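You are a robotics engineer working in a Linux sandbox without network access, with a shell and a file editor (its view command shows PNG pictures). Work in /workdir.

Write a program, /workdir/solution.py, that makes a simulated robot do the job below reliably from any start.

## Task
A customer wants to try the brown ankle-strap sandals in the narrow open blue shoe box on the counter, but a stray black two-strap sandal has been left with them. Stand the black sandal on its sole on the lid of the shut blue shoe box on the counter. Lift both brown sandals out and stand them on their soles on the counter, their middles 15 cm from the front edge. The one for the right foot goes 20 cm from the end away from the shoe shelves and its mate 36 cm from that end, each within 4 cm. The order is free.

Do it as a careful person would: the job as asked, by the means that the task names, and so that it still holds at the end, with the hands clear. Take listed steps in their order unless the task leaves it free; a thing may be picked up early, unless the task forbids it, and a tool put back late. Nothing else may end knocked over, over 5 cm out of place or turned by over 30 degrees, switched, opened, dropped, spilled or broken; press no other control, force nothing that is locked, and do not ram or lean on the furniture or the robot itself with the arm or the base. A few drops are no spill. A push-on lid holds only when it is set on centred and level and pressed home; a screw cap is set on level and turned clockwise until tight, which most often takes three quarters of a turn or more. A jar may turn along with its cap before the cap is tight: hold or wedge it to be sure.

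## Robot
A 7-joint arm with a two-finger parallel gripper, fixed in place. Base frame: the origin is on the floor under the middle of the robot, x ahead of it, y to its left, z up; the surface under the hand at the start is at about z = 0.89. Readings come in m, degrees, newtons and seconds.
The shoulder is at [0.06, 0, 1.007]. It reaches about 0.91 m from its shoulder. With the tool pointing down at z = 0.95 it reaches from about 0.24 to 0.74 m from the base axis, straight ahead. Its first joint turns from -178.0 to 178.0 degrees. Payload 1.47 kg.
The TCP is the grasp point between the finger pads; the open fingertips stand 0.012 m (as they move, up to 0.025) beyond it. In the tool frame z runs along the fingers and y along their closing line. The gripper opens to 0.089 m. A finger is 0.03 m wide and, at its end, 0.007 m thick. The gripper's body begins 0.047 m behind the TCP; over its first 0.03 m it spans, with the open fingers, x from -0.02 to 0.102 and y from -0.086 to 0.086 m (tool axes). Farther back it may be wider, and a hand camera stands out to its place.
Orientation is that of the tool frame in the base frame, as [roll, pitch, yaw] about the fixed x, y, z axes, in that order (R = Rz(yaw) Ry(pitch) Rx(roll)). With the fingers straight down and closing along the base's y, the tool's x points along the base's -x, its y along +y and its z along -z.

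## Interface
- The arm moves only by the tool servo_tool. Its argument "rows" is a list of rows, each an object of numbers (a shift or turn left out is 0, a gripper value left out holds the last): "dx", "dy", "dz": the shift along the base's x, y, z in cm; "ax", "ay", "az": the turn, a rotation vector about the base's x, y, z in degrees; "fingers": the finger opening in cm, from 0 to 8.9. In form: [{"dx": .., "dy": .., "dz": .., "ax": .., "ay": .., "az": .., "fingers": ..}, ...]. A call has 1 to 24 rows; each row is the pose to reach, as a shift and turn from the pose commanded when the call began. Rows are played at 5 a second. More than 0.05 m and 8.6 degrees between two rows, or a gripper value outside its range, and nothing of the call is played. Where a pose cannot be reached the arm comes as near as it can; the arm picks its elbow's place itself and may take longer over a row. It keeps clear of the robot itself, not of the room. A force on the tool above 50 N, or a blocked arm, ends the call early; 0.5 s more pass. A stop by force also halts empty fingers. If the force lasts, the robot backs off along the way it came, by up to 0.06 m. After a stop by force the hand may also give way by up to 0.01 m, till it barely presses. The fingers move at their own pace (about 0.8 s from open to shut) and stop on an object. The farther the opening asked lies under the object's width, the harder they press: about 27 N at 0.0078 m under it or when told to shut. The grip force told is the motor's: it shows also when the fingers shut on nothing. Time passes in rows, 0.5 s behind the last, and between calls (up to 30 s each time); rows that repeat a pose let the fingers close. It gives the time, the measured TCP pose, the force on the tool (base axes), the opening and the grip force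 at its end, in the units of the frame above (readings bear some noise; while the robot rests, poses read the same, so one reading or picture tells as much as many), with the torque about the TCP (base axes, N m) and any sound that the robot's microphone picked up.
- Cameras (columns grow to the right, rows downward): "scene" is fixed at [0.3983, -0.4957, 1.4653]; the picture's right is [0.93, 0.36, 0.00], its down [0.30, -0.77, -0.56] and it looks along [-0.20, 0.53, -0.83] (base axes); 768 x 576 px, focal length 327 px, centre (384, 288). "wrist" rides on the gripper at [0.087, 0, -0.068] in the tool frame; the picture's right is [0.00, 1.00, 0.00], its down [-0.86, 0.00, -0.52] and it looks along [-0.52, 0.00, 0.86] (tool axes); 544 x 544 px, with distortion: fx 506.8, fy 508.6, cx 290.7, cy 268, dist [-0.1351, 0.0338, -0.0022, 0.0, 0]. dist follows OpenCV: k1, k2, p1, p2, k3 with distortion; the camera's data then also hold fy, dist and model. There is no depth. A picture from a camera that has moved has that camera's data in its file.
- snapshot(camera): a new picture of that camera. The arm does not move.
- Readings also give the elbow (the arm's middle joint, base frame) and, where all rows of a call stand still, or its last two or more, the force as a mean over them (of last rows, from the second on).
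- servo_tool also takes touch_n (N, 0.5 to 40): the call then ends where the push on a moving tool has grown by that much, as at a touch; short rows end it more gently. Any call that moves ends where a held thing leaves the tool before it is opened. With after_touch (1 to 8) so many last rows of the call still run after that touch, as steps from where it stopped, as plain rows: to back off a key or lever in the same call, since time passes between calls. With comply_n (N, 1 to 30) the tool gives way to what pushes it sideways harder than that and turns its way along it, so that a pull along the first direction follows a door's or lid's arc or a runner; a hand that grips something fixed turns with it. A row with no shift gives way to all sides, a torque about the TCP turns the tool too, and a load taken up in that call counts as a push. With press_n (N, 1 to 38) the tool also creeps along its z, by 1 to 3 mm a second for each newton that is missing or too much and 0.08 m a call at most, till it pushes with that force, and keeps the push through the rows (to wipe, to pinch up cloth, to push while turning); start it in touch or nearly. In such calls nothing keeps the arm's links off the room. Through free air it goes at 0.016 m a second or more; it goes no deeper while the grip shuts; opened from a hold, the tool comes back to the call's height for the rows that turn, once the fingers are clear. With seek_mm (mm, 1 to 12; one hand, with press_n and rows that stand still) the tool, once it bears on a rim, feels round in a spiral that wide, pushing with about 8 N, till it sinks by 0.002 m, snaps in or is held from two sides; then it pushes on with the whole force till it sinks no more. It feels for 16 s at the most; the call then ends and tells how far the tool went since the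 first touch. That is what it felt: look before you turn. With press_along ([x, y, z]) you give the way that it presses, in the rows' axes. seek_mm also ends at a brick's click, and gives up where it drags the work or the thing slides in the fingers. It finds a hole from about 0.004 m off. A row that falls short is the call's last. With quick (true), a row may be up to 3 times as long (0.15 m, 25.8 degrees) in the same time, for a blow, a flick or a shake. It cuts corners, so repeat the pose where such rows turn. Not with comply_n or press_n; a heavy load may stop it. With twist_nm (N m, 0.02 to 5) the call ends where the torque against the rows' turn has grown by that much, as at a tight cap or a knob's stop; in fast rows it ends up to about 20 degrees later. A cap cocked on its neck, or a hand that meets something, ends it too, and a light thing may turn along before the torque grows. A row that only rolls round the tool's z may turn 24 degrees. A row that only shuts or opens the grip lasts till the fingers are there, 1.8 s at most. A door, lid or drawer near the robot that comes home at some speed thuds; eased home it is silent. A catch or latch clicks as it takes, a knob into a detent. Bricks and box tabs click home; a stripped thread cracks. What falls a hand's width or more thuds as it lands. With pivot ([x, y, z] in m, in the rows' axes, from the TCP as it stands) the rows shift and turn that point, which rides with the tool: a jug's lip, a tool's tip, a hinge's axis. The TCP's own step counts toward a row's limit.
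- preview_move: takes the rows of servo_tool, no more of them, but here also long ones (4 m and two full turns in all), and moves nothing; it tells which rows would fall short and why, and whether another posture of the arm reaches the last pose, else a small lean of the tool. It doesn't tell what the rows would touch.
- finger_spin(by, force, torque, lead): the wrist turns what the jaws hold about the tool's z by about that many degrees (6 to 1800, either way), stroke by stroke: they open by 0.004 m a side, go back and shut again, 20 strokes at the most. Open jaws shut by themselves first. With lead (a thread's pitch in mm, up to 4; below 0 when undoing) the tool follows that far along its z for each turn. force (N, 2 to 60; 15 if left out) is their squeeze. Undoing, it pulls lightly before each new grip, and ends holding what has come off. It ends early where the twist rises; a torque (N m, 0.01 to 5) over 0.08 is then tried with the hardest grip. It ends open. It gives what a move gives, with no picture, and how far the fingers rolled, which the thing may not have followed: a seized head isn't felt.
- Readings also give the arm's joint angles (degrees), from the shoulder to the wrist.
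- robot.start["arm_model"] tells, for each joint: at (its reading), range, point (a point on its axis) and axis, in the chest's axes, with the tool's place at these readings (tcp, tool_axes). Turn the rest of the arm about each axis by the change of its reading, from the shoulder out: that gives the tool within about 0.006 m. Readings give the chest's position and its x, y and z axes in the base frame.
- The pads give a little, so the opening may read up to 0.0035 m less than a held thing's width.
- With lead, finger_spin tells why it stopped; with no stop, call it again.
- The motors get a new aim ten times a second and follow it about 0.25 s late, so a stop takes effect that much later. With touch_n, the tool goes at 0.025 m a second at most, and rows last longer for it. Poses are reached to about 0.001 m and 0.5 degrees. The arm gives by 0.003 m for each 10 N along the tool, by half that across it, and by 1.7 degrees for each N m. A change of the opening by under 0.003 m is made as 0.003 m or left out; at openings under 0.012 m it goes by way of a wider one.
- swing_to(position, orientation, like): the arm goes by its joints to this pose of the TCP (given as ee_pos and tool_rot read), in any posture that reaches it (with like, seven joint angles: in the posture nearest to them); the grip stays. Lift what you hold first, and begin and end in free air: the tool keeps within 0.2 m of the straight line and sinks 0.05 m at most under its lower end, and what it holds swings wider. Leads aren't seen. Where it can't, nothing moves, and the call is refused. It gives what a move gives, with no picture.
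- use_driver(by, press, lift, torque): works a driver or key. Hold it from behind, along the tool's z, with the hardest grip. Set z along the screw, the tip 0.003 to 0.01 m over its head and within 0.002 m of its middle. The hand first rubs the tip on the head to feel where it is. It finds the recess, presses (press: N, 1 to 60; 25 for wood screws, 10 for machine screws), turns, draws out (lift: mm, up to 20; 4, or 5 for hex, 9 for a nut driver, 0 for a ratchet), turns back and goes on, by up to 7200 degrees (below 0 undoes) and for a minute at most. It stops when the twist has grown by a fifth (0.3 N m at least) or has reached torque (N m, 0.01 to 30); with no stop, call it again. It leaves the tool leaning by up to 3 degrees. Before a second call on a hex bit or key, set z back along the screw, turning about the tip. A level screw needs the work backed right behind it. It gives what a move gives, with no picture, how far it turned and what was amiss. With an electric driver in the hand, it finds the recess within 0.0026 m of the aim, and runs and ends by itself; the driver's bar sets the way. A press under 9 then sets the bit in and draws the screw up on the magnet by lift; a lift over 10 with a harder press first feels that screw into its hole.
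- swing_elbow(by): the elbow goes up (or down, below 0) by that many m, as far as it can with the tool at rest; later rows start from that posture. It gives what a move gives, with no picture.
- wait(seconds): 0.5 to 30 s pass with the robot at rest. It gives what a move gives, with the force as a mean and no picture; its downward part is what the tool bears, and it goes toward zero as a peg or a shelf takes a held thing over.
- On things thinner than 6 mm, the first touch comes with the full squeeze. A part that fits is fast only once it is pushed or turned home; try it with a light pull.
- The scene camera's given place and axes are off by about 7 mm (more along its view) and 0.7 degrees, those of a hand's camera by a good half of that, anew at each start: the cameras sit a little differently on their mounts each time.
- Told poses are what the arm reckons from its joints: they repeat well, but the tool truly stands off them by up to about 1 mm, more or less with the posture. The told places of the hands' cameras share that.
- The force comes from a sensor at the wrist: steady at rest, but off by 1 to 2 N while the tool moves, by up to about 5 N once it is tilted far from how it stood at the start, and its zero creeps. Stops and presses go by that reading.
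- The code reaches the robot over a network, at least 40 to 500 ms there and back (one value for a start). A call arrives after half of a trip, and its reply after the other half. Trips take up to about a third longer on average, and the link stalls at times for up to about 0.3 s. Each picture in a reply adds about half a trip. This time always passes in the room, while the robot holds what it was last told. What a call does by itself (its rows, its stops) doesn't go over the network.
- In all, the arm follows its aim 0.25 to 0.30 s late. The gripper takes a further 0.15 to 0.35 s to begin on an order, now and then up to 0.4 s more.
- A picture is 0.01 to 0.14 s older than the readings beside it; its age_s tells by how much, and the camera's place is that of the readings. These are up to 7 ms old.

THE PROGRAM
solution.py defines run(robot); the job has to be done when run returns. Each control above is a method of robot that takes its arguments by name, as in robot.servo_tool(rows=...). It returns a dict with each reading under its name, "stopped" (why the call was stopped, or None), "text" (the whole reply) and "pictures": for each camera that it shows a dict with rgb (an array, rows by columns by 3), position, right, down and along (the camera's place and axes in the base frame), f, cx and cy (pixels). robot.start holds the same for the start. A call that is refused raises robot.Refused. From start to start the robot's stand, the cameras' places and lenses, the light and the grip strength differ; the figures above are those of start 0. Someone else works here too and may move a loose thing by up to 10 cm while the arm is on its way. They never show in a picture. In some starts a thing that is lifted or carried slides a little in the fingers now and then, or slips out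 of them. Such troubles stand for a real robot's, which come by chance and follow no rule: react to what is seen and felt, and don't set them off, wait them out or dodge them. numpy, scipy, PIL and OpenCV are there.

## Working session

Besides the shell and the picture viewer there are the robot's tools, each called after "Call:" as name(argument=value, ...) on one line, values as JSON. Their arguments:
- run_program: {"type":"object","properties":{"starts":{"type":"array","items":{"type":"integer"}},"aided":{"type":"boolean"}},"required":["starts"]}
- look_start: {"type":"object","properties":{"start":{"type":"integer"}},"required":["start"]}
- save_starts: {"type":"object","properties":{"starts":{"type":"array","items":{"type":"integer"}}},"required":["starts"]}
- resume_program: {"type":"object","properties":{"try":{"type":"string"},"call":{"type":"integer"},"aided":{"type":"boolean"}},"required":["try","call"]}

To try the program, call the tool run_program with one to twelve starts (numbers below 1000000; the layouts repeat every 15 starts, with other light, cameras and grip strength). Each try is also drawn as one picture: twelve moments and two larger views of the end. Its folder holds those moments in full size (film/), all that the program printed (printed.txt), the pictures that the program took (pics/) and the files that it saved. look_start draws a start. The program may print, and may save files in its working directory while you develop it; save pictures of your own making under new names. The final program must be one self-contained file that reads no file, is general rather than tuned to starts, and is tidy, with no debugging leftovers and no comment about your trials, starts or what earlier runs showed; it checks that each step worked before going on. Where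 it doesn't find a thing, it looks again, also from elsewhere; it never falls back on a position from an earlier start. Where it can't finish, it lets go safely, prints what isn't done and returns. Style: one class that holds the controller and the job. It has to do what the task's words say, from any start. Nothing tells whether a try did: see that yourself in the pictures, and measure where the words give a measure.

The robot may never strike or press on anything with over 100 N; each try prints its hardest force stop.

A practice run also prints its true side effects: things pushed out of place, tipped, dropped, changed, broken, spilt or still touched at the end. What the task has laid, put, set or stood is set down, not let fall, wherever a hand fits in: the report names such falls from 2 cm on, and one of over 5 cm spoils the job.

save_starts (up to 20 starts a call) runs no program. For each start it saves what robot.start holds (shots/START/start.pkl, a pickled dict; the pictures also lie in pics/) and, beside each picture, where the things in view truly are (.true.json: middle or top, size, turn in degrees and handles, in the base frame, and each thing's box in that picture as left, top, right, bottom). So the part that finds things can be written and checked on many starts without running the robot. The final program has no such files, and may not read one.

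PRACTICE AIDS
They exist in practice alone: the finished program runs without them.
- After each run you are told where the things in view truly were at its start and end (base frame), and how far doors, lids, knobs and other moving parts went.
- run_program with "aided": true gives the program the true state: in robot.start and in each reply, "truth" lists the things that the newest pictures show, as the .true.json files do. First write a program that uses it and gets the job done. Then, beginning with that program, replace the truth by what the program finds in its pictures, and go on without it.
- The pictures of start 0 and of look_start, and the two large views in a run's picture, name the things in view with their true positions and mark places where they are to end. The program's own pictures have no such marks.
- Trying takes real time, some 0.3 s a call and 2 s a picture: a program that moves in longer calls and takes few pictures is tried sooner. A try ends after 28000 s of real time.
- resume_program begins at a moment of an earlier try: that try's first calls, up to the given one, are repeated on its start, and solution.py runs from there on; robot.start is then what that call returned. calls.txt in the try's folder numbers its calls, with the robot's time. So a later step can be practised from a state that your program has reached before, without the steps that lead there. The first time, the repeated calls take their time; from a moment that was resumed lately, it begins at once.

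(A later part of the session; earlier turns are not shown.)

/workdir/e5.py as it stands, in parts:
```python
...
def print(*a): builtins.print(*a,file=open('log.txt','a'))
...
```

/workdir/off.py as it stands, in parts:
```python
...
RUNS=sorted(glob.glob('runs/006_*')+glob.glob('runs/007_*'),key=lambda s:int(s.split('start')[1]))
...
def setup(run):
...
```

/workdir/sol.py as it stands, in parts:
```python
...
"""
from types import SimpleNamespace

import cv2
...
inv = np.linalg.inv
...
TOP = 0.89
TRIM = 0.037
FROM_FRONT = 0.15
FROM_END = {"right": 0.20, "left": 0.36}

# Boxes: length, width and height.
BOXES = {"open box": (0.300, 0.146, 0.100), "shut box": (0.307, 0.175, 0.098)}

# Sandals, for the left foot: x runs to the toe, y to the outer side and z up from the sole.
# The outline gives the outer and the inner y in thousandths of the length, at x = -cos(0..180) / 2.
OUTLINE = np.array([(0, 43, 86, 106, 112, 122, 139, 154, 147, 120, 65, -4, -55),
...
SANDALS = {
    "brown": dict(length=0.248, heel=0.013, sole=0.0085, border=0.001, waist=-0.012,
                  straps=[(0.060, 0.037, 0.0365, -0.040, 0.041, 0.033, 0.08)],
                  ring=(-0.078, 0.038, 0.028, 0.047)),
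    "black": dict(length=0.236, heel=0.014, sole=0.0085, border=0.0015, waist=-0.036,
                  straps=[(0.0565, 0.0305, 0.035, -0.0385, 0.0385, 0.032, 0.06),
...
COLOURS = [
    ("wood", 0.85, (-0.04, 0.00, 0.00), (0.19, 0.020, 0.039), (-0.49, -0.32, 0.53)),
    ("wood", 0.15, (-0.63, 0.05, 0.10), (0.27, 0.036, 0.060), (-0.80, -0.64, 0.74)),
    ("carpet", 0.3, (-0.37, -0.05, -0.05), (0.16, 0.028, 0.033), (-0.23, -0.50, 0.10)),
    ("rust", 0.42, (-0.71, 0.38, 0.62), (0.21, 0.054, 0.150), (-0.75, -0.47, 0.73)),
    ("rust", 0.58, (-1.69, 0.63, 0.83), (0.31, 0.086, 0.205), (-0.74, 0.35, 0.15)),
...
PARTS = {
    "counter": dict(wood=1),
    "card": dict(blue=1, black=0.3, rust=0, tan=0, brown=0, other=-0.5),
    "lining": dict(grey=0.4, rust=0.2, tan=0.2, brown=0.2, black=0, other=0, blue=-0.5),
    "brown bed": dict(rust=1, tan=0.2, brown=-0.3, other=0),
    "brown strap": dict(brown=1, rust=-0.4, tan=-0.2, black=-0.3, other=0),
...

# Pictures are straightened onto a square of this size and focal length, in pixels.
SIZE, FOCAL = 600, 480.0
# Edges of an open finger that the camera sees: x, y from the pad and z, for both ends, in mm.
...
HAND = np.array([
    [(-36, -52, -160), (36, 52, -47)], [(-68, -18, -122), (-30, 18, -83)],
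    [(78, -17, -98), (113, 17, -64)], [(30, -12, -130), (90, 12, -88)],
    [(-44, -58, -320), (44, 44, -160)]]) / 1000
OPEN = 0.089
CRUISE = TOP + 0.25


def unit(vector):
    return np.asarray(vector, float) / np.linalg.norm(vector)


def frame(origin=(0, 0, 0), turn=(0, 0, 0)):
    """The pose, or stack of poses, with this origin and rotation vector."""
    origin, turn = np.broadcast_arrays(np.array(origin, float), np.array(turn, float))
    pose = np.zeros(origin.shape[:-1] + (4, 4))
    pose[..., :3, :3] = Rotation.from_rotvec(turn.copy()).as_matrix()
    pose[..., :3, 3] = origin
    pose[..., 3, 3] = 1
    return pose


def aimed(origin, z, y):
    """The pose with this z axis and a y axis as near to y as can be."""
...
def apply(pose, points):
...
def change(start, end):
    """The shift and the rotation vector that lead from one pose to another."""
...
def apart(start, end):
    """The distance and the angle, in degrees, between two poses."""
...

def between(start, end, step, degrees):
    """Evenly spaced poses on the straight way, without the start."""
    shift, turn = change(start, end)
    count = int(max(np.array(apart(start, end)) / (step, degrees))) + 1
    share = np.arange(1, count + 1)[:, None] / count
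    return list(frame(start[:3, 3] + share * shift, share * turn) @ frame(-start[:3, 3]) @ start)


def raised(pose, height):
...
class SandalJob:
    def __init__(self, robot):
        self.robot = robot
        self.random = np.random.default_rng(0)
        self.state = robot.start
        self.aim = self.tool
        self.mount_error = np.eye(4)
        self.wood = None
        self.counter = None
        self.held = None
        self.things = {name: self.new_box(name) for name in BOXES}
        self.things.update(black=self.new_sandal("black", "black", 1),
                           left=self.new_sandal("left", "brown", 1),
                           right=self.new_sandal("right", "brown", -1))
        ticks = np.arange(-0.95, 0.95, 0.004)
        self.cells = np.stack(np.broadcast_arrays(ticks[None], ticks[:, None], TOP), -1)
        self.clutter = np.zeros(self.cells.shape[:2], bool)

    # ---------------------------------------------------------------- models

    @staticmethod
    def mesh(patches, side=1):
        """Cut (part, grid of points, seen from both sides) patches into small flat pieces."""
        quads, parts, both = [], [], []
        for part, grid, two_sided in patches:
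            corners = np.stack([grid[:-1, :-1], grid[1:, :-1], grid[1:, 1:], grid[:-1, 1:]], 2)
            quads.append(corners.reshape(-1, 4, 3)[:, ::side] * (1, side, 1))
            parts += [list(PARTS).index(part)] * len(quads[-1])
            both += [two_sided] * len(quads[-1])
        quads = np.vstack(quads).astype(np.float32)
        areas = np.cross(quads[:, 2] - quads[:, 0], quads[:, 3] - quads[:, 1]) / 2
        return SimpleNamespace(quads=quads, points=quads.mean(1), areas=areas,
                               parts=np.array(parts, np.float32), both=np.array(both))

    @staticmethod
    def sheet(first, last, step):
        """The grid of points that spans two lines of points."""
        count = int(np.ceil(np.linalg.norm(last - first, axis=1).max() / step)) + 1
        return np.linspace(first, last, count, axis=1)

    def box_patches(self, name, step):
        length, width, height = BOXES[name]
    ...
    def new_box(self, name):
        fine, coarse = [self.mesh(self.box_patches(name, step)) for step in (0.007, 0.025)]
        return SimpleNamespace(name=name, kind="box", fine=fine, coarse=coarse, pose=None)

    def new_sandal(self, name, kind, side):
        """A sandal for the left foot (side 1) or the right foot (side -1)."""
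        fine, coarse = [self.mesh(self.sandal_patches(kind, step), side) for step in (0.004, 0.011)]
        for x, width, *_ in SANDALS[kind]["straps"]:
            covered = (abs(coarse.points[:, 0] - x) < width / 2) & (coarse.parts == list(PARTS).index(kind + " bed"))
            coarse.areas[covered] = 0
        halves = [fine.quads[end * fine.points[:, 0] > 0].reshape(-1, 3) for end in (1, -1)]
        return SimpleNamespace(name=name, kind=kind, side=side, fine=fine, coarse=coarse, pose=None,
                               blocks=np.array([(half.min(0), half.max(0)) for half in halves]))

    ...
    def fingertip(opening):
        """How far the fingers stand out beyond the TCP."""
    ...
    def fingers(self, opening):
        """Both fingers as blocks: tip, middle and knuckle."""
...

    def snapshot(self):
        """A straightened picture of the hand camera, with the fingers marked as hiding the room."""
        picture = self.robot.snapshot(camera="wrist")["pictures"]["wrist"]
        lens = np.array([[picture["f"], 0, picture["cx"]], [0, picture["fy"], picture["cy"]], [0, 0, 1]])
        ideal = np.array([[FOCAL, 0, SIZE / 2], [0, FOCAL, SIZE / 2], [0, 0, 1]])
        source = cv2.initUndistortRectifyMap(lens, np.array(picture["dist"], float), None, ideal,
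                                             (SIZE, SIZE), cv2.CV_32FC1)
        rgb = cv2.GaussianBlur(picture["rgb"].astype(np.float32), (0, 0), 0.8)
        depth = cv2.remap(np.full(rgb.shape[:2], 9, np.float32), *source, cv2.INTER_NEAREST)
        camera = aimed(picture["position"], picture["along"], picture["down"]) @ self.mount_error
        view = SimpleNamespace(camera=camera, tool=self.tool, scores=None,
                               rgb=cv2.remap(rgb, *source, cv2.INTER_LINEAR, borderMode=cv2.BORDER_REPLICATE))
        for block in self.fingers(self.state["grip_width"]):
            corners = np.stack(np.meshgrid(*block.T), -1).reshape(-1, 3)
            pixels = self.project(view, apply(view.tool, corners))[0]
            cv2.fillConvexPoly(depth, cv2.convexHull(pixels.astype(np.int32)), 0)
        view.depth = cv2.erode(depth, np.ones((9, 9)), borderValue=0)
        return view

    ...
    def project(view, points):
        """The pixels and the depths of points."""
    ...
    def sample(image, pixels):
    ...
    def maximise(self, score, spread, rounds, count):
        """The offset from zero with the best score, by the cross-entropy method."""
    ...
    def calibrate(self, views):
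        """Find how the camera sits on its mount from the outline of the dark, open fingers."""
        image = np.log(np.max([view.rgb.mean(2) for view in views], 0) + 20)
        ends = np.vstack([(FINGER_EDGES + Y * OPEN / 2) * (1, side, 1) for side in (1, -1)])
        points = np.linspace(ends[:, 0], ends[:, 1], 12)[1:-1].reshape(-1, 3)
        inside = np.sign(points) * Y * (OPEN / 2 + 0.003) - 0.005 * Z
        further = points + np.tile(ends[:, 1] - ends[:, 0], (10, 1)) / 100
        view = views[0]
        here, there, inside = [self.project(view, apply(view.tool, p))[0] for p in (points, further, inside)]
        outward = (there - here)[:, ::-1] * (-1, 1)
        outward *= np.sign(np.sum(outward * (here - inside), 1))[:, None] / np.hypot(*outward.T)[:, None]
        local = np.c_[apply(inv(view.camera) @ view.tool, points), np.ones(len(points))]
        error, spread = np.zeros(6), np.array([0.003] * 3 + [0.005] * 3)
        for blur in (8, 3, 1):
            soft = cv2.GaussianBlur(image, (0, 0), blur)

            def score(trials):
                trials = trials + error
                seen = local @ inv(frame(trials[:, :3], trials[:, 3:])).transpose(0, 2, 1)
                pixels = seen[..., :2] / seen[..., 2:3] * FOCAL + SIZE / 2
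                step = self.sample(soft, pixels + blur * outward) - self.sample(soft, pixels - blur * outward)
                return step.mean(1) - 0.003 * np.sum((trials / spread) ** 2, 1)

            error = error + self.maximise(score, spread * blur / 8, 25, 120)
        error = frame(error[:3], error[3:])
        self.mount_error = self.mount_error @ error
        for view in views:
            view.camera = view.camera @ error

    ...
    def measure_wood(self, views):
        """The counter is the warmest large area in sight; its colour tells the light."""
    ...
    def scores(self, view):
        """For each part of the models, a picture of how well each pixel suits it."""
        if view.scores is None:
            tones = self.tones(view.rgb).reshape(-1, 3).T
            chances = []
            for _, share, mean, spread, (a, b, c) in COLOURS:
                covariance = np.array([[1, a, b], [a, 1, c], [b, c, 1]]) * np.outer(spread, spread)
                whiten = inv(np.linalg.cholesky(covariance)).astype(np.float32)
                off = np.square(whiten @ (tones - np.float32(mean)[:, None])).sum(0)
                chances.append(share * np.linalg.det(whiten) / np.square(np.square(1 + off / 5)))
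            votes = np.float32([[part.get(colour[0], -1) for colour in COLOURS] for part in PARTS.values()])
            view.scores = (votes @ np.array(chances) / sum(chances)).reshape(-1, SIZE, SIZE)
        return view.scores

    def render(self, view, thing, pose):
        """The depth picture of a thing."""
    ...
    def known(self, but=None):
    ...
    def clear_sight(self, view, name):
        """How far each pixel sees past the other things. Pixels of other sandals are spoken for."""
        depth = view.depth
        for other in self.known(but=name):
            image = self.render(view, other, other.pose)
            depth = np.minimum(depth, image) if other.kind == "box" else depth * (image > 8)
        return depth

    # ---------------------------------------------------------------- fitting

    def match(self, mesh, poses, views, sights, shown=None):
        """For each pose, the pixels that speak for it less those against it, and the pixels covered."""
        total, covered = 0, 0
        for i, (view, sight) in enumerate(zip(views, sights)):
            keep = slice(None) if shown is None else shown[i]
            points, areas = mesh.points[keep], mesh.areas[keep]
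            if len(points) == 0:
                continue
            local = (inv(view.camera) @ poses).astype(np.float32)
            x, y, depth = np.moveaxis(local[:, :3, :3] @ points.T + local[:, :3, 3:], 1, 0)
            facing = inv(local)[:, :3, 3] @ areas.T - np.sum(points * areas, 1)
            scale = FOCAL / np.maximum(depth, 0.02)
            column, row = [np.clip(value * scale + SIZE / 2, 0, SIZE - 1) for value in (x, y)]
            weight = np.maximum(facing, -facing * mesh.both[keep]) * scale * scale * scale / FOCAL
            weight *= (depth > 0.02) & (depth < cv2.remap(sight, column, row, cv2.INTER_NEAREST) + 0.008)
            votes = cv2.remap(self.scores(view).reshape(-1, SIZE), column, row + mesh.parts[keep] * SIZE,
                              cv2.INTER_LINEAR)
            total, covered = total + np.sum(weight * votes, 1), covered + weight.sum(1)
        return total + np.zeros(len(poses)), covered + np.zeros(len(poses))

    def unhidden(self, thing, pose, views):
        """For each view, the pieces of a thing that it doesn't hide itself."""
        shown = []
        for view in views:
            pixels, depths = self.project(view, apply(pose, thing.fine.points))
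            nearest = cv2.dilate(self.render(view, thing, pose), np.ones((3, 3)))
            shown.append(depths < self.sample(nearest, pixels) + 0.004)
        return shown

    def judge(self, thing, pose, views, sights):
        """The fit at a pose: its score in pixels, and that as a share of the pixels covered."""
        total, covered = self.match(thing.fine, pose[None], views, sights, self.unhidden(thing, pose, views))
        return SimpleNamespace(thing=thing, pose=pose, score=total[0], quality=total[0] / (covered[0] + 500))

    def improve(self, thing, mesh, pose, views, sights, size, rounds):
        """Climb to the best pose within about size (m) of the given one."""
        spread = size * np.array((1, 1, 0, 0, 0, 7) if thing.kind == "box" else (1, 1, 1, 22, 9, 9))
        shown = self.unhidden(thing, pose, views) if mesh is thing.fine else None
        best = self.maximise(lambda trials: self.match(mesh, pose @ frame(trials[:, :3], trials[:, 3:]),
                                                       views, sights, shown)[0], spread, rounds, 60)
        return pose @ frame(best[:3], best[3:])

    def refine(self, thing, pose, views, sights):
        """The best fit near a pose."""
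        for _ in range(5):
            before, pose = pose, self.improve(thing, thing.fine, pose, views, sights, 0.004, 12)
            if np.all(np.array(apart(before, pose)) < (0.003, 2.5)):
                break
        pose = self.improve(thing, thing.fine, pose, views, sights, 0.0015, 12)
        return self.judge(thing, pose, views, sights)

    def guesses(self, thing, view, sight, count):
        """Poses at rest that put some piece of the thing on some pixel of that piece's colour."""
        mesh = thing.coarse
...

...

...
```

```bash
cd /workdir && python - <<'E'
s=open('sol.py').read()
a=s.index('    # ---------------------------------------------------------------- fitting')
s=s[:a]+'''    # ---------------------------------------------------------------- fitting

    def match(self, mesh, poses, views, sights, shown=None):
        """For each pose, the pixels that speak for it less those against it, and the most there could be."""
        total, most = np.zeros(len(poses)), np.zeros(len(poses))
        for i, (view, sight) in enumerate(zip(views, sights)):
            keep = slice(None) if shown is None else shown[i]
            points, areas, parts = mesh.points[keep], mesh.areas[keep], mesh.parts[keep]
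            if len(points) == 0:
                continue
            local = (inv(view.camera) @ poses).astype(np.float32)
            x, y, depth = np.moveaxis(local[:, :3, :3] @ points.T + local[:, :3, 3:], 1, 0)
            facing = inv(local)[:, :3, 3] @ areas.T - np.sum(points * areas, 1)
            scale = FOCAL / np.maximum(depth, 0.02)
            column, row = [np.clip(value * scale + SIZE / 2, 0, SIZE - 1) for value in (x, y)]
            pixels = np.maximum(facing, -facing * mesh.both[keep]) * scale * scale * scale / FOCAL
            pixels *= (depth > 0.02) & (depth < cv2.remap(sight, column, row, cv2.INTER_NEAREST) + 0.008)
            votes = cv2.remap(self.scores(view).reshape(-1, SIZE), column, row + np.float32(parts * SIZE),
                              cv2.INTER_LINEAR)
            total += np.sum(pixels * votes, 1)
            most += pixels @ VOTES.max(1)[parts]
        return total, most

    def unhidden(self, thing, pose, views):
        """For each view, the pieces of a thing that it doesn't hide itself."""
        shown = []
        for view in views:
            pixels, depths = self.project(view, apply(pose, thing.fine.points))
            nearest = cv2.dilate(self.render(view, thing, pose), np.ones((3, 3)))
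            shown.append(depths < self.sample(nearest, pixels) + 0.004)
        return shown

    def judge(self, thing, pose, views, sights):
        """The fit at a pose, with its score in pixels and as a share of a perfect score."""
        total, most = self.match(thing.fine, pose[None], views, sights, self.unhidden(thing, pose, views))
        quality = total[0] / (most[0] + 500)
        return SimpleNamespace(thing=thing, pose=pose, score=total[0], quality=quality,
                               good=total[0] > 4000 and quality > 0.4)

    def improve(self, thing, mesh, pose, views, sights, size):
        """Climb to the best pose within about size of this one. What is held turns about the closing line."""
        if thing is self.held:
            pivot, spread = self.tool, (1, 0.15, 1, 2, 25, 2)
        else:
            pivot, spread = pose, (1, 1, 0, 0, 0, 7) if thing.kind == "box" else (1, 1, 1, 22, 9, 9)
        shown = self.unhidden(thing, pose, views) if mesh is thing.fine else None

        def moved(trials):
            return pivot @ frame(trials[..., :3], trials[..., 3:]) @ inv(pivot) @ pose

        return moved(self.maximise(lambda trials: self.match(mesh, moved(trials), views, sights, shown)[0],
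                                   size * np.array(spread), 13, 60))

    def refine(self, thing, pose, views, sights):
        """The best fit near a pose."""
        for _ in range(5):
            before, pose = pose, self.improve(thing, thing.fine, pose, views, sights, 0.004)
            if near(before, pose, 0.003, 2.5):
                break
        return self.judge(thing, self.improve(thing, thing.fine, pose, views, sights, 0.0015), views, sights)

    def guesses(self, thing, view, sight, count):
        """Likely poses on the counter that put some piece of the thing on some pixel of that piece's colour."""
        mesh = thing.coarse
        used = np.isin(np.arange(len(PARTS)), mesh.parts)[:, None, None]
        found = np.argwhere(used & (self.scores(view)[:, ::3, ::3] > 0.5) & (sight[::3, ::3] > 0))
        if len(found) < 20:
            return np.zeros((0, 4, 4))
        parts, rows, columns = self.random.choice(found, count).T
        pieces = np.zeros(count, int)
        for part in np.unique(parts):
            pieces[parts == part] = self.random.choice(np.flatnonzero(mesh.parts == part), np.sum(parts == part))
        poses, support = frame(turn=self.random.uniform(0, 2 * np.pi, (count, 1)) * Z), 0
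        if thing.kind != "box":
            roll = self.random.choice((0, 0, 1, -1, 2), count) * np.pi / 2 + self.random.normal(0, 0.15, count)
            pitch = self.random.normal(0, 1, count) * self.random.choice((0.03, 0.3), count)
            poses = poses @ frame(turn=pitch[:, None] * Y) @ frame(turn=roll[:, None] * X)
            support = self.random.choice((0, 0, 0.05, 0.1), count)
        offsets = np.einsum("nij,nj->ni", poses[:, :3, :3], mesh.points[pieces])
        heights = TOP + support - (poses[:, 2, :3] @ thing.corners.T).min(1) + offsets[:, 2]
        rays = np.c_[3 * columns - SIZE / 2, 3 * rows - SIZE / 2, np.full(count, FOCAL)] @ view.camera[:3, :3].T
        eye = view.camera[:3, 3]
        poses[:, :3, 3] = eye + rays * ((heights - eye[2]) / np.minimum(rays[:, 2], -1))[:, None] - offsets
        return poses[self.on_counter(poses[:, :3, 3], -0.03)]

    def search(self, thing, views, sights):
        """The best fit of a thing anywhere in these views, or None."""
        count = (2000 if thing.kind == "box" else 15000) // len(views)
        poses = np.vstack([self.guesses(thing, view, sight, count) for view, sight in zip(views, sights)])
        if len(poses) == 0:
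            return None
        totals = np.concatenate([self.match(thing.coarse, batch, views, sights)[0]
                                 for batch in np.array_split(poses, len(poses) // 300 + 1)])
        seeds, most = [], 4 if thing.kind == "box" else 12
        for pose in poses[np.argsort(-totals)[:300]]:
            if len(seeds) < most and not any(near(pose, seed, 0.04, 30) for seed in seeds):
                seeds.append(pose)
        rough = [self.improve(thing, thing.coarse, seed, views, sights, 0.012) for seed in seeds]
        rough += [] if thing.pose is None else [thing.pose]
        rough.sort(key=lambda pose: -self.judge(thing, pose, views, sights).score)
        return max((self.refine(thing, pose, views, sights) for pose in rough[:2]), key=lambda fit: fit.score)

    def recognise(self, name, views):
        """Find a thing in these views and note its pose. A sandal's outline tells which foot it is for."""
        for _ in range(2):
            thing, sights = self.things[name], [self.clear_sight(view, name) for view in views]
            fit = self.search(thing, views, sights)
            if fit is None or not fit.good:
                return False
            if thing.kind != "box":
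                mate = self.things[MATES[name]] if name in MATES else self.new_sandal(name, thing.kind, -thing.side)
                mirrored = self.refine(mate, fit.pose, views, sights)
                fit = mirrored if mirrored.score > 1.04 * fit.score else fit
            thing.pose = None
            self.things[fit.thing.name], fit.thing.pose = fit.thing, fit.pose
            if fit.thing.name == name:
                return True
        return False

    # ---------------------------------------------------------------- the counter

    def top_view(self, views, sights, part):
        """For each cell of the counter's plane, whether it was seen and whether it looked like this part."""
        seen, alike = False, False
        for view, sight in zip(views, sights):
            pixels, depths = self.project(view, self.cells)
            visible = self.sample(cv2.erode(sight, np.ones((7, 7))), pixels) > depths + 0.01
            votes = self.sample(self.scores(view)[list(PARTS).index(part)], pixels)
            seen, alike = seen | visible, alike | (visible & (votes > 0.2))
        return seen, alike

    @staticmethod
    def without_specks(mask):
        return cv2.morphologyEx(mask.astype(np.uint8), cv2.MORPH_OPEN, np.ones((4, 4))) > 0

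    def find_counter(self, views):
        """Put the counter's frame on the front corner that is in reach, with y pointing to the back.

        The far end, at the shoe shelves, is out of reach, so this is the end that the job measures from.
        """
        sights = [view.depth for view in views]
        seen, wood = self.top_view(views, sights, "counter")
        card, wood = self.top_view(views, sights, "card")[1], self.without_specks(wood)
        points = self.cells[wood]
        if len(points) < 2000:
            return False
        longest, edge = 0, None
        for pose in frame(TOP * Z, np.radians(np.arange(0, 360, 0.5))[:, None] * Z):
            depths = points @ pose[:3, 1]
            front = np.percentile(depths, 0.2)
            length = np.sum(depths < front + 2 * CELL)
            if front > 0.05 and length > longest:
                longest, edge = length, pose @ frame((front - CELL - TRIM) * Y)
        if edge is None:
            return False
        along, depth, _ = np.moveaxis(apply(inv(edge), self.cells), -1, 0)
        strip = (depth > TRIM + 0.02) & (depth < 0.25)
        for inward in (1, -1):
            end = np.percentile(inward * along[wood], 0.2) - CELL
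            inside, outside = [strip & (abs(inward * along - end - offset) < 0.015) for offset in (0.025, -0.025)]
            if np.sum(wood & inside) > 0.7 * inside.sum() and np.sum(seen & ~card & outside) > 0.5 * outside.sum():
                self.counter, self.inward = edge @ frame(inward * end * X), inward
                return True
        return False

    def on_counter(self, points, margin):
        local = apply(inv(self.counter), points)
        return (local[..., 0] * self.inward > margin) & (local[..., 1] > margin)

    def note_clutter(self, views):
        """Whatever is neither bare wood nor a known thing is something else that lies on the counter."""
        seen, wood = self.top_view(views, [self.clear_sight(view, None) for view in views], "counter")
        self.taken = np.where(seen, ~wood, self.taken) & self.on_counter(self.cells, TRIM + 0.01)
        self.clutter = self.cells[::2, ::2][self.without_specks(self.taken)[::2, ::2]] + 0.025 * Z

    # ---------------------------------------------------------------- the arm

    def move(self, poses, opening=None, **options):
        """Take the tool through closely spaced poses. True if it got to the last."""
        for first in range(0, len(poses), 24):
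            part, rows = poses[first:first + 24], []
            for pose in part:
                shift, turn = change(self.tool, pose)
                rows.append(dict(zip(("dx", "dy", "dz", "ax", "ay", "az"), np.r_[100 * shift, np.degrees(turn)].tolist())))
            if opening is not None:
                rows[0]["fingers"] = 100 * opening
            self.state = self.robot.servo_tool(rows=rows, **options)
            if self.state["stopped"] or not near(self.tool, part[-1], 0.006, 3):
                return False
        return True

    def move_by_way_of(self, corners, step=0.04, **options):
        """Take the tool on straight lines through these poses."""
        corners = [self.tool, *corners]
        return self.move([pose for start, end in zip(corners, corners[1:]) for pose in between(start, end, step, 7)],
                         **options)

    def feel_toward(self, pose):
        """Go slowly toward a pose, and stop at a touch."""
        self.move_by_way_of([pose], step=0.005, touch_n=4)

    def set_fingers(self, opening):
        self.move([self.tool], opening)

    def rise(self):
        """Take the empty hand up above everything and open it."""
        if self.tool[2, 3] < CRUISE - 0.01 and not self.move_by_way_of([raised(self.tool, CRUISE)]):
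            self.move_by_way_of([frame(-0.08 * outward(self.tool[:3, 3])) @ raised(self.tool, CRUISE)])
        if self.state["grip_width"] < OPEN - 0.004:
            self.set_fingers(OPEN)

    def swing(self, pose, joints):
        """Take the empty hand to a pose in free air, in this posture."""
        self.rise()
        angles = Rotation.from_matrix(pose[:3, :3]).as_euler("xyz", degrees=True)
        try:
            self.state = self.robot.swing_to(position=pose[:3, 3].tolist(), orientation=angles.tolist(),
                                             like=np.degrees(joints).tolist())
        except self.robot.Refused:
            return False
        return near(self.tool, pose, 0.01, 4)

    def solve(self, pose, joints):
        """Joint angles near the given ones that reach a pose with room to spare, or None."""
        arm = self.arm
        middle, half = (arm.high + arm.low) / 2, (arm.high - arm.low) / 2
        for step in range(40):
            turns = frame(turn=arm.axes * (joints - arm.rest)[:, None])
            turns[:, :3, 3] = arm.points - np.einsum("nij,nj->ni", turns[:, :3, :3], arm.points)
            chain = np.array(list(accumulate(turns, np.matmul)))
            tool = chain[-1] @ arm.tool
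            shift, turn = change(tool, pose)
            error = np.r_[shift, 0.3 * turn]
            if step > 4 and np.linalg.norm(error) < 0.001:
                return joints
            axes = np.einsum("nij,nj->ni", chain[:, :3, :3], arm.axes)
            points = np.einsum("nij,nj->ni", chain[:, :3, :3], arm.points) + chain[:, :3, 3]
            jacobian = np.r_[np.cross(axes, tool[:3, 3] - points).T, 0.3 * axes.T]
            inverse = jacobian.T @ inv(jacobian @ jacobian.T + 1e-4 * np.eye(6))
            ease = -0.15 * ((joints - middle) / half) ** 3 - 0.1 * joints * (np.arange(7) == 2)
            move = inverse @ error + (step < 25) * (ease - inverse @ jacobian @ ease)
            joints = np.clip(joints + move / max(1, abs(move).max() / 0.4), arm.low, arm.high)
        return None

    def can_follow(self, poses, joints):
        """Whether the arm gets through these poses from this posture without a jump."""
        for pose in poses:
            before, joints = joints, self.solve(pose, joints)
            if joints is None or abs(joints - before).max() > 1.2:
                return False
        return True

    def posture(self, poses):
        """Joint angles at the first pose, with the elbow up, from which the arm gets through the others."""
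        azimuth = np.arctan2(poses[0][1, 3], poses[0][0, 3])
        for wrist in ((0, 70, 0), (0, 70, 120), (0, 70, -120), (90, 50, -90), (-90, 50, 90)):
            joints = self.solve(poses[0], np.r_[azimuth, np.radians((0, 0, 80, *wrist))])
            if joints is not None and abs(joints[2]) < 1.2 and self.can_follow(poses[1:], joints):
                return joints
        return None

    # ---------------------------------------------------------------- looking

    def look(self, target, along, distance):
        """A view of a point in this direction and from this distance, or None if the arm can't get there."""
        camera = aimed(target - distance * unit(along), along, -outward(target))
        pose = raised(camera @ inv(self.mount), CRUISE)
        joints = self.posture([pose])
        return self.snapshot() if joints is not None and self.swing(pose, joints) else None

    def sweep(self, azimuths):
        """Views from high up in these directions. Once the counter is known, only those that show it."""
        views = []
        for azimuth in np.radians(azimuths):
            way = np.array([np.cos(azimuth), np.sin(azimuth), 0])
            if self.counter is None or self.on_counter(0.6 * way, -0.1):
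                views.append(self.look(0.6 * way + TOP * Z, 0.25 * way - Z, 0.54))
        return [view for view in views if view]

    def look_round(self, pose):
        """Close views of a thing at this pose: from one side, from above and from the other side."""
        target, across = pose[:3, 3] + 0.02 * Z, unit(np.cross(Z, pose[:3, 0]))
        views = []
        for lean in (-0.5, 0, 0.5):
            tried = (self.look(target, lean * across + tilt * outward(target) - Z, 0.36) for tilt in (0, 0.3, 0.6, -0.3))
            views.append(next(filter(None, tried), None))
        return [view for view in views if view]

    def survey(self):
        """Learn the camera's mount and the light, and find the counter and both boxes."""
        views = self.sweep(AHEAD)
        if not views:
            return False
        self.calibrate(views)
        self.measure_wood(views)
        for more in ((), ASIDE, np.add(AHEAD, 15)):
            views += self.sweep(more)
            if self.find_counter(views) and all([self.recognise(name, views) for name in reversed(BOXES)]):
                return True
        return False

    def locate(self, name):
        """Find a thing from close by: where it was last, else in the open box, else anywhere on the counter."""
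        thing = self.things[name]
        expected = next(pose for pose in (thing.pose, thing.lost_at, self.things["open box"].pose) if pose is not None)
        for wide in (AHEAD, np.add(AHEAD, 15), ()):
            views = self.look_round(expected)
            around = [other.name for other in self.known(but=name) if near(other.pose, expected, 0.125, 180)]
            for other in around * bool(views):
                self.recognise(other, views)
            if views and self.recognise(name, views):
                if name in MATES and self.things[MATES[name]].pose is None:
                    self.recognise(MATES[name], views)
                if near(self.things[name].pose * (1, 1, 1, 1), expected, 0.13, 180):
                    self.note_clutter(views)
                    return True
            elif not ((views := self.sweep(wide)) and self.recognise(name, views)):
                continue
            expected = self.things[name].pose
        self.things[name].pose = None
        return False

    def still_there(self, sandal):
        """Whether a picture from here shows the sandal where it is believed to be."""
        view = self.snapshot()
        sights = [self.clear_sight(view, sandal.name)]
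        old, new = self.judge(sandal, sandal.pose, [view], sights), self.refine(sandal, sandal.pose, [view], sights)
        return old.good and (old.score > 0.85 * new.score or near(old.pose, new.pose, 0.007, 10))

    # ---------------------------------------------------------------- planning

    @staticmethod
    def distance(blocks, pose, points):
        """The least distance from blocks at a pose to these points."""
        local = apply(inv(pose), points).astype(np.float32).T.copy()
        blocks = blocks.astype(np.float32)[..., None]
        outside = np.maximum(np.maximum(blocks[:, 0] - local, local - blocks[:, 1]), 0)
        return np.sqrt(np.square(outside).sum(1).min(initial=1))

    def clearance(self, blocks, pose, points, level=TOP):
        """The least distance from blocks at a pose to these points and down to a level."""
        lowest = (blocks * pose[2, :3]).min(1).sum(1).min() + pose[2, 3]
        return min(lowest - level, self.distance(blocks, pose, points))

    def room(self, pose, opening, points, level=TOP):
        """How much more room than it needs the hand has at a pose."""
        return min(self.clearance(self.fingers(opening), pose, points, level) - 0.0015,
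                   self.clearance(HAND, pose, points, level) - 0.005)

    def obstacles(self, *but):
        return np.vstack([apply(thing.pose, thing.corners) for thing in self.known() if thing.name not in but])

    def grasps(self, sandal):
        """All ways to hold a sandal, as tool poses in its own frame."""
        shape, side = SANDALS[sandal.kind], sandal.side
        strap_x, strap_width, *_, skew = shape["straps"][0]
        found = []

        def add(cost, tip, approach, closing, width, opening):
            for sign in (1, -1):
                pose = aimed(np.array(tip) - self.fingertip(width) * approach, approach, sign * closing)
                found.append(SimpleNamespace(cost=cost, pose=pose, width=width, opening=opening))

        # By the two edges of the toe strap, with the fingertips just over the footbed.
        edges = unit((1, skew * side, 0))
        for angle in np.radians(np.arange(-78, 79, 6)):
            approach = apply(frame(turn=angle * edges), -Z)
            tip = strap_x * X - 0.015 * approach * (1, 1, 0) + (shape["sole"] + 0.005 + 0.015 * abs(np.sin(angle))) * Z
            add(0, tip, approach, edges, strap_width - 0.003, 0.065)
        # Across the middle of the sole, from above or from below.
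        for angle in np.radians(np.arange(-40, 41, 10)):
            approach, rise = np.array([np.sin(angle), 0, -np.cos(angle)]), 0.015 * abs(np.sin(angle))
            x = 0.004 + 0.012 * approach[0]
            add(0 if sandal.kind == "black" else 1, (x, 0.0045 * side, 0.004 + rise), approach, Y, 0.061, OPEN)
            add(1, (x, 0.0045 * side, 0.022), approach * (1, 1, -1), Y, 0.061, OPEN)
        # By the footbed and the underside, from either side.
        for sign in (1, -1):
            add(2, (shape["waist"], 0.0045 * side, 0.006), sign * Y, Z, 0.011, 0.034)
        return found

    def free_grasps(self, sandal):
        """The grasps that the hand can get to from above; tight ones cost more."""
        around = self.obstacles(sandal.name)
        everything = np.vstack([around, apply(sandal.pose, sandal.fine.points)])
        free = []
        for grasp in self.grasps(sandal):
            pose = sandal.pose @ grasp.pose
            if pose[2, 2] < -0.4:
                room = min(self.room(pose, grasp.width, around),
                           *(self.room(pose @ frame(-back * Z), grasp.opening, everything)
                             for back in np.linspace(0, STAND_OFF, 6)))
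                if room > 0:
                    grasp.cost += 1 + pose[2, 2] + 2 * max(0, 1 - room / 0.005)
                    grasp.cost += 2 * (self.distance(self.fingers(grasp.opening), pose, self.clutter) < 0.004)
                    free.append(grasp)
        return free

    def goal(self, name):
        """Where a sandal is to stand: along the lid, or on the counter with its toe to the front."""
        if name == "black":
            return self.things["shut box"].pose @ frame(BOXES["shut box"][2] * Z)
        return self.counter @ frame((self.inward * FROM_END[name], FROM_FRONT, 0), -np.pi / 2 * Z)

    def in_the_way(self, name, pose):
        """Whether a sandal at this pose takes up the place of another."""
        return any(near(self.goal(other), pose, 0.11, 180) for other in FROM_END if other != name)

    def spots(self, sandal, final):
        """Free places for a sandal, with their costs: at its goal, or else on the counter for the while."""
        name = sandal.name
        if not final:
            options = [(6, self.counter @ frame((self.inward * along, FROM_FRONT, 0), heading * Z))
                       for along in np.arange(0.08, 1.1, 0.04) for heading in (-np.pi / 2, np.pi / 2)]
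            options = [(cost + 2 * self.in_the_way(name, pose) + 3 * apart(pose, sandal.pose)[0], pose)
                       for cost, pose in options]
        elif name == "black":
            options = [(40 * np.hypot(x, y), self.goal(name) @ frame((x, y, 0), heading * Z))
                       for x in (0, -0.02, 0.02) for y in (0, -0.02, 0.02) for heading in (0, np.pi)]
        else:
            options = [(60 * np.hypot(x, y) + cost, self.goal(name) @ frame((x, y, 0), heading * Z))
                       for x in (0, -0.012, 0.007, 0.014) for y in (0, -0.01, 0.01)
                       for heading, cost in ((0, 0), (np.pi, 2), (0.3, 2), (-0.3, 2))]
        around = self.obstacles(name, "shut box" if final and name == "black" else None)
        return [(cost + 2 * max(0, 1 - self.distance(sandal.blocks, pose, self.clutter) / 0.01), pose)
                for cost, pose in options if self.distance(sandal.blocks, pose, around) > (0.01 if final else 0.04)]

    def route(self, sandal, hold, start, end):
        """A low way for the tool, from above one pose to above another, that clears everything."""
        around = np.vstack([self.obstacles(sandal.name), self.clutter])
        hand = np.vstack([HAND, self.fingers(hold.width)])
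        poses, heights = [start, *between(start, end, 0.035, 14)], []
        for pose in poses:
            pose, spare = raised(pose, CRUISE + 0.1), 0
            while spare == 0 or spare > 0.003:
                pose = frame(-spare * Z) @ pose
                spare = min(self.clearance(hand, pose, around) - 0.02,
                            self.clearance(sandal.blocks, pose @ inv(hold.pose), around) - 0.025) or -1
            heights.append(pose[2, 3])
        heights = np.minimum(np.maximum.accumulate(heights), np.maximum.accumulate(heights[::-1])[::-1])
        return [raised(pose, height) for pose, height in zip(poses, heights)]

    def plan(self, sandal, grasps, to_goal=True):
        """The cheapest way to take a sandal with one of these grasps and set it down, or None.

        Where the hand can't stand it flat, it is set down rolled a little and settles. A sandal that
        can't be stood at its goal in one go is put on a free spot, turned as far upright as can be.
        """
        options, around = [], self.obstacles(sandal.name)
        for final, rolls in ((True, (0, 5, 10, 15)), (False, (0, 15, 30, 45, 90, 105, 120)))[not to_goal:]:
            spots = self.spots(sandal, final)
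            for roll in np.union1d(rolls, np.negative(rolls)):
                rolled = frame(turn=np.radians(roll) * X)
                rolled = frame(-apply(rolled, sandal.corners)[:, 2].min() * Z) @ rolled
                for grasp in grasps:
                    if self.room(rolled @ grasp.pose, grasp.opening, around[:0], level=0) > 0.001:
                        for cost, spot in spots:
                            end = spot @ rolled @ grasp.pose
                            cost += grasp.cost + abs(roll) / (10 if final else 30)
                            options.append((cost + apart(sandal.pose @ grasp.pose, end)[1] / 180, grasp, end))
        for _, grasp, end in sorted(options, key=lambda option: option[0])[:400]:
            start, away = sandal.pose @ grasp.pose, end @ frame(-0.06 * Z)
            leave = [end, away, raised(away, CRUISE)]
            if min(self.room(pose, grasp.opening, around) for pose in leave[:2]) < 0 or self.posture(leave) is None:
                continue
            way = self.route(sandal, grasp, start, end)
            plan = SimpleNamespace(grasp=grasp, way=way, end=end, joints=None)
            if self.held:
                if self.can_follow(way + leave, np.radians(self.state["joint angles"])):
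                    return plan
            else:
                before = start @ frame(-STAND_OFF * Z)
                plan.joints = self.posture([raised(before, CRUISE), before, start, *way, *leave])
                if plan.joints is not None:
                    return plan
        return None

    # ---------------------------------------------------------------- handling

    def pick(self, sandal, plan):
        """Grip a sandal and lift it. False if it wasn't where it had been seen or the fingers missed it."""
        grasp = plan.grasp
        pose = sandal.pose @ grasp.pose
        before = pose @ frame(-STAND_OFF * Z)
        if not (self.swing(raised(before, CRUISE), plan.joints)
                and self.move_by_way_of([before], opening=grasp.opening) and self.still_there(sandal)):
            return False
        self.feel_toward(pose)
        if near(self.tool, pose, 0.006, 3) and self.still_there(sandal):
            self.set_fingers(0)
            if abs(self.state["grip_width"] - grasp.width) < 0.008:
                self.held, self.hold = sandal, grasp
                self.move_by_way_of(plan.way[:1], step=0.015)
                return True
            self.set_fingers(grasp.opening)
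        self.move_by_way_of([before], step=0.02)
        return False

    def watch(self):
        """See how the sandal now sits in the fingers. Gives the view, or None if the sandal has slipped out."""
        sandal, hold = self.held, self.hold
        sandal.pose = self.tool @ inv(hold.pose)
        if self.state["grip_width"] < 0.35 * hold.width:
            self.held, sandal.pose, sandal.lost_at = None, None, frame((TOP + 0.05 - sandal.pose[2, 3]) * Z) @ sandal.pose
            return None
        view = self.snapshot()
        old, new = [fit(sandal, sandal.pose, [view], [view.depth]) for fit in (self.judge, self.refine)]
        if new.good and new.quality > old.quality + 0.05:
            sandal.pose, hold.pose = new.pose, inv(new.pose) @ self.tool
        return view

    def lid_below(self, view):
        """Whether the view past the held sandal shows the lid where it is believed to be."""
        lid = self.things["shut box"]
        sight = cv2.erode(self.clear_sight(view, lid.name), np.ones((15, 15)))
        fit = self.judge(lid, lid.pose, [view], [sight])
        return fit.quality > 0.55 or abs(fit.score) < 1000 and abs(fit.quality) > 0.3

    def carry(self, sandal):
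        """Carry the held sandal to its place and lower it till it rests, planning anew whenever it slides."""
        to_goal = True
        for _ in range(6):
            if not self.watch():
                return
            plan = self.plan(sandal, [self.hold], to_goal)
            if plan is None:
                break
            rest = plan.end @ inv(self.hold.pose)
            arrived = self.move_by_way_of(plan.way)
            view = self.watch()
            if not view:
                return
            if rest[2, 3] > TOP + 0.07 and not self.lid_below(view):
                to_goal = False
            elif arrived and near(plan.end @ inv(self.hold.pose), rest, 0.008, 6):
                self.feel_toward(frame(-0.02 * Z) @ plan.end)
                if not self.watch():
                    return
                if near(sandal.pose, rest, 0.015, 12):
                    return self.release()
                self.move_by_way_of(plan.way[-1:], step=0.015)
        self.let_go()

    def release(self):
        """Open the fingers and draw them back."""
        self.set_fingers(self.hold.opening)
        self.held = None
        self.move_by_way_of([self.tool @ frame(-0.06 * Z)], step=0.015)

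    def let_go(self):
        """Lower the held sandal onto whatever is below it, and release it there."""
        self.feel_toward(frame((TOP - self.tool[2, 3]) * Z) @ self.tool)
        self.held.pose = self.tool @ inv(self.hold.pose)
        self.release()

    # ---------------------------------------------------------------- the job

    def in_place(self, name):
        """Whether a sandal, as last seen, stands on its sole where it belongs."""
        sandal = self.things[name]
        if sandal.pose is None or self.things["shut box"].pose is None and name == "black":
            return False
        local = inv(self.goal(name)) @ sandal.pose
        if local[2, 2] < np.cos(np.radians(8)) or abs(local[2, 3]) > 0.01:
            return False
        if name == "black":
            return np.all(abs(apply(local, sandal.corners)[:, :2]) < np.array(BOXES["shut box"][:2]) / 2 + 0.005)
        return np.hypot(*local[:2, 3]) < 0.026

    def must_wait(self, sandal):
        """Whether another sandal lies on this one or in its place, and so has to go first."""
        for other in self.known(but=sandal.name):
            if other.kind != "box" and other.pose[2, 3] > sandal.pose[2, 3] + 0.01:
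                if any(self.distance(sandal.blocks, frame(up * Z) @ sandal.pose, apply(other.pose, other.corners)) == 0
                       for up in (0.03, 0.06, 0.09)):
                    return True
        return not self.spots(sandal, final=True) and not self.in_the_way(sandal.name, sandal.pose)

    def relocate(self, name):
        """One attempt at taking a sandal to its place. False if there is no way to at present."""
        if name == "black" and not self.locate("shut box"):
            return False
        sandal = self.things[name]
        plan = None if self.must_wait(sandal) else self.plan(sandal, self.free_grasps(sandal))
        if plan and self.pick(sandal, plan):
            self.carry(sandal)
        return plan is not None

    def work(self):
        """Go on until every sandal has been seen in its place since the hand last touched anything."""
        tries = dict.fromkeys(DUTIES, 0)
        queue = list(DUTIES)
        while queue:
            name = queue.pop(0)
            found = self.locate(name)
            if self.in_place(name) or tries[name] >= MOST_TRIES:
                continue
            if found and self.relocate(name):
                tries[name] += 1
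                queue = [name] + sorted((other for other in DUTIES if other != name), key=self.in_place)
            else:
                tries[name] += 2
                queue.append(name)

    def run(self):
        try:
            if self.survey():
                self.work()
            else:
                print("The counter's end and the two shoe boxes were not all found.")
        except self.robot.Refused as refusal:
            print("The robot refused a move:", refusal)
        if self.held:
            self.let_go()
        self.rise()
        for name, duty in DUTIES.items():
            print("Done:" if self.in_place(name) else "Not done:", duty)


def run(robot):
    SandalJob(robot).run()
'''
s=s.replace('from types import SimpleNamespace\n','from itertools import accumulate\nfrom types import SimpleNamespace\n')
s=s.replace('''FROM_END = {"right": 0.20, "left": 0.36}
''','''FROM_END = {"right": 0.20, "left": 0.36}
MATES = {"right": "left", "left": "right"}
DUTIES = {"black": "the black sandal on the lid of the shut box",
          "left": "the left brown sandal on the counter",
          "right": "the right brown sandal on the counter"}
MOST_TRIES = 6
''')
s=s.replace('''
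# Pictures are straightened''','''VOTES = np.float32([[part.get(colour[0], -1) for colour in COLOURS] for part in PARTS.values()])

# Pictures are straightened''')
s=s.replace('''            votes = np.float32([[part.get(colour[0], -1) for colour in COLOURS] for part in PARTS.values()])
            view.scores = (votes @''','''            view.scores = (VOTES @''')
s=s.replace('''OPEN = 0.089
CRUISE = TOP + 0.25
''','''OPEN = 0.089

CRUISE = TOP + 0.24  # height from which the empty hand may swing
STAND_OFF = 0.10  # length of the straight approach to a grasp
CELL = 0.004  # grid of the counter's map
AHEAD, ASIDE = (70, 40, 10, -20, -50, -80), (-110, -140, 100, 130)  # directions to look in, in degrees
''')
s=s.replace('''def between(start''','''def near(start, end, distance, degrees):
    return bool(np.all(np.array(apart(start, end)) <= (distance, degrees)))


def between(start''')
s=s.replace('''def frame(origin''','''def outward(point):
    """The level direction from the robot's axis to a point."""
    return unit(point * (1, 1, 0))


def frame(origin''')
a=s.index('        self.aim = self.tool'); b=s.index('    # ---------------------------------------------------------------- models')
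s=s[:a]+'''        self.arm = self.read_arm(robot.start)
        self.mount = inv(self.tool) @ self.camera_of(robot.start["pictures"]["wrist"])
        self.mount_error = np.eye(4)
        self.wood = None
        self.counter = self.inward = None
        self.held = self.hold = None
        self.things = {name: self.new_box(name) for name in BOXES}
        self.things.update(black=self.new_sandal("black", "black", 1),
                           left=self.new_sandal("left", "brown", 1),
                           right=self.new_sandal("right", "brown", -1))
        ticks = np.arange(-0.95, 0.95, CELL)
        self.cells = np.stack(np.broadcast_arrays(ticks[None], ticks[:, None], TOP), -1)
        self.taken = np.zeros(self.cells.shape[:2], bool)
        self.clutter = np.zeros((0, 3))

'''+s[b:]
s=s.replace('''    @staticmethod
    def mesh(patches''','''    @staticmethod
    def read_arm(start):
        """The arm's joints in the base frame, with limits that keep off the stops and off a straight elbow."""
        model = start["arm_model"]
        chest = aimed(start["chest position"], start["chest axes"][2], start["chest axes"][1])
        low, high = np.radians(np.array(model["range"]) + (6, -6)).T
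        low[3] = np.radians(20)
        return SimpleNamespace(rest=np.radians(model["at"]), low=low, high=high,
                               points=apply(chest, np.array(model["point"])),
                               axes=np.array([chest[:3, :3] @ unit(axis) for axis in model["axis"]]),
                               tool=chest @ aimed(model["tcp"], model["tool_axes"][2], model["tool_axes"][1]))

    @staticmethod
    def mesh(patches''')
s=s.replace("parts=np.array(parts, np.float32)","parts=np.array(parts)")
s=s.replace('''        fine, coarse = [self.mesh(self.box_patches(name, step)) for step in (0.007, 0.025)]
        return SimpleNamespace(name=name, kind="box", fine=fine, coarse=coarse, pose=None)
''','''        fine, medium, coarse = [self.mesh(self.box_patches(name, step)) for step in (0.007, 0.011, 0.025)]
        return SimpleNamespace(name=name, kind="box", fine=fine, coarse=coarse, pose=None, lost_at=None,
                               corners=np.unique(medium.quads.reshape(-1, 3), axis=0))
''')
s=s.replace('''side=side, fine=fine, coarse=coarse, pose=None,
''','''side=side, fine=fine, coarse=coarse, pose=None, lost_at=None,
                               corners=np.unique(coarse.quads.reshape(-1, 3), axis=0),
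''')
s=s.replace('''    def snapshot(self):''','''    @staticmethod
    def camera_of(picture):
        return aimed(picture["position"], picture["along"], picture["down"])

    def snapshot(self):''')
s=s.replace('''        camera = aimed(picture["position"], picture["along"], picture["down"]) @ self.mount_error
        view = SimpleNamespace(camera=camera, tool''','''        view = SimpleNamespace(camera=self.camera_of(picture) @ self.mount_error, tool''')
s=s.replace('''        outward = (there - here)[:, ::-1] * (-1, 1)
        outward *= np.sign(np.sum(outward * (here - inside), 1))[:, None] / np.hypot(*outward.T)[:, None]''','''        normal = (there - here)[:, ::-1] * (-1, 1)
        normal *= np.sign(np.sum(normal * (here - inside), 1))[:, None] / np.hypot(*normal.T)[:, None]''').replace('blur * outward','blur * normal')
s=s.replace("self.things[name].pose * (1, 1, 1, 1)","self.things[name].pose")
open('sol.py','w').write(s)
E
cat > offplan.py <<'E'
from off import *
def show(J,name,plan,t):
    if plan is None: print(name,'NO PLAN',t); return
    s=J.things[name]; g=plan.grasp; st=s.pose@g.pose; rest=plan.end@inv(g.pose); loc=inv(J.goal(name))@rest
    around=J.obstacles(name)
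    print(name,'cost %.2f w %.3f'%(g.cost,g.width),'zS',g.pose[:3,2].round(2),'xW',st[:3,0].round(2),'zW',st[:3,2].round(2),'room %.1f'%(1e3*J.room(st,g.opening,np.vstack([around,apply(s.pose,s.fine.points)]))),
      'rest',(loc[:3,3]*1e3).round(),'yaw %d tilt %d'%(np.degrees(np.arctan2(loc[1,0],loc[0,0])),round(np.degrees(np.arccos(min(1,loc[2,2]))))),'q',None if plan.joints is None else np.degrees(plan.joints).round(),'h',[int((p[2,3]-TOP)*1e3) for p in plan.way],'t %.1f'%t)
def go(J,n):
    t=time.time(); s=J.things[n]; F=J.free_grasps(s); p=J.plan(s,F); print(len(F),J.must_wait(s),end=' '); show(J,n,p,time.time()-t)
    if p: s.pose=p.end@inv(p.grasp.pose)
    return p
if __name__=='__main__':
  for r in RUNS[:3]:
    J,S=setup(r); J.find_counter(S); T=J.things
    print([J.recognise(n,S) for n in BOXES])
    K=[view(J,n) for n in ('k0','k1')]; J.recognise('black',K); J.note_clutter(S); J.note_clutter(K); print(len(J.clutter))
    go(J,'black')
    A=[view(J,n) for n in ('Aa','Ab')]; J.recognise('left',A); T['right'].pose=None
    A=[view(J,n) for n in ('Ba','Bb')]; J.recognise('right',A)
    go(J,'left'); go(J,'right')
E
export OMP_NUM_THREADS=1 OPENBLAS_NUM_THREADS=1; time python offplan.py
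```

```text
[True, True]
1589
17 False black cost 0.01 w 0.061 zS [-0.17  0.   -0.98] xW [0.7  0.7  0.16] zW [ 0.12  0.11 -0.99] room 8.6 rest [ 0.  0. -0.] yaw 0 tilt 0 q [-36.  11.  -3.  77.  10.  90. -84.] h [153, 152, 152, 151, 151, 151, 150, 150] t 0.5
8 False left cost 0.21 w 0.034 zS [ 0.08 -0.95 -0.31] xW [ 0.64  0.71 -0.28] zW [-0.33 -0.07 -0.94] room 4.6 rest [ 7. -0.  4.] yaw 0 tilt 5 q [-26.  21.   2.  62. -13. 113. -74.] h [210, 213, 208, 197, 173, 104, 104, 101, 89] t 0.2
9 False right cost 0.21 w 0.034 zS [ 0.08  0.95 -0.31] xW [-0.72 -0.64 -0.28] zW [ 0.07  0.34 -0.94] room 4.6 rest [-0.  0. 11.] yaw 0 tilt 15 q [-35.  13.  -7.  74.  19. 102.  98.] h [210, 210, 210, 214, 185, 157, 157, 157, 156, 128, 93, 86, 84] t 0.2
[False, True]
1661Traceback (most recent call last):
  File "/workdir/offplan.py", line 17, in <module>
    go(J,'black')
    ~~^^^^^^^^^^^
  File "/workdir/offplan.py", line 9, in go
    t=time.time(); s=J.things[n]; F=J.free_grasps(s); p=J.plan(s,F); print(len(F),J.must_wait(s),end=' '); show(J,n,p,time.time()-t)
                                                        ~~~~~~^^^^^
  File "/workdir/sol.py", line 868, in plan
    spots = self.spots(sandal, final)
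  File "/workdir/sol.py", line 841, in spots
    around = self.obstacles(name, "shut box" if final and name == "black" else None)
  File "/workdir/sol.py", line 769, in obstacles
    return np.vstack([apply(thing.pose, thing.corners) for thing in self.known() if thing.name not in but])
           ~~~~~~~~~^^^^^^^^^^^^^^^^^^^^^^^^^^^^^^^^^^^^^^^^^^^^^^^^^^^^^^^^^^^^^^^^^^^^^^^^^^^^^^^^^^^^^^^
    return _nx.concatenate(arrs, 0, dtype=dtype, casting=casting)
           ~~~~~~~~~~~~~~~^^^^^^^^^^^^^^^^^^^^^^^^^^^^^^^^^^^^^^^
ValueError: need at least one array to concatenate

real	0m7.823s
user	0m8.314s
sys	0m0.506s
```

```bash
cd /workdir && wc sol.py && cat > t.py <<'E'
from offplan import *
for r in RUNS[:8]:
    J,S=setup(r); J.find_counter(S); T=J.things
    si=lambda vs,n:[J.clear_sight(v,n) for v in vs]
    o=[]
    for n in reversed(BOXES): f=J.search(T[n],S,si(S,n)); o.append((f.quality,f.score/1e3)); T[n].pose=f.pose
    for n,m in (('open box','shut box'),('shut box','open box')): f=J.refine(T[n],T[m].pose,S,[v.depth for v in S]); o.append((f.quality,f.score/1e3))
    for ns in (('k0','k1'),('Aa','Ab'),('Ba','Bb')):
        K=[view(J,n) for n in ns]; f=J.search(T['open box'],K,si(K,'open box')); o.append((f.quality,f.score/1e3))
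    K=S[:2]; f=J.search(T['open box'],K[:1],si(K[:1],'open box')); o.append((f.quality,f.score/1e3))
    print(np.round(o,2).tolist())
E
export OMP_NUM_THREADS=1 OPENBLAS_NUM_THREADS=1; time python t.py
```

```text
 1038  6566 55855 sol.pyTraceback (most recent call last):
  File "/workdir/t.py", line 10, in <module>
    K=S[:2]; f=J.search(T['open box'],K[:1],si(K[:1],'open box')); o.append((f.quality,f.score/1e3))
                                                                             ^^^^^^^^^
AttributeError: 'NoneType' object has no attribute 'quality'

real	0m3.768s
user	0m3.996s
sys	0m0.323s
```

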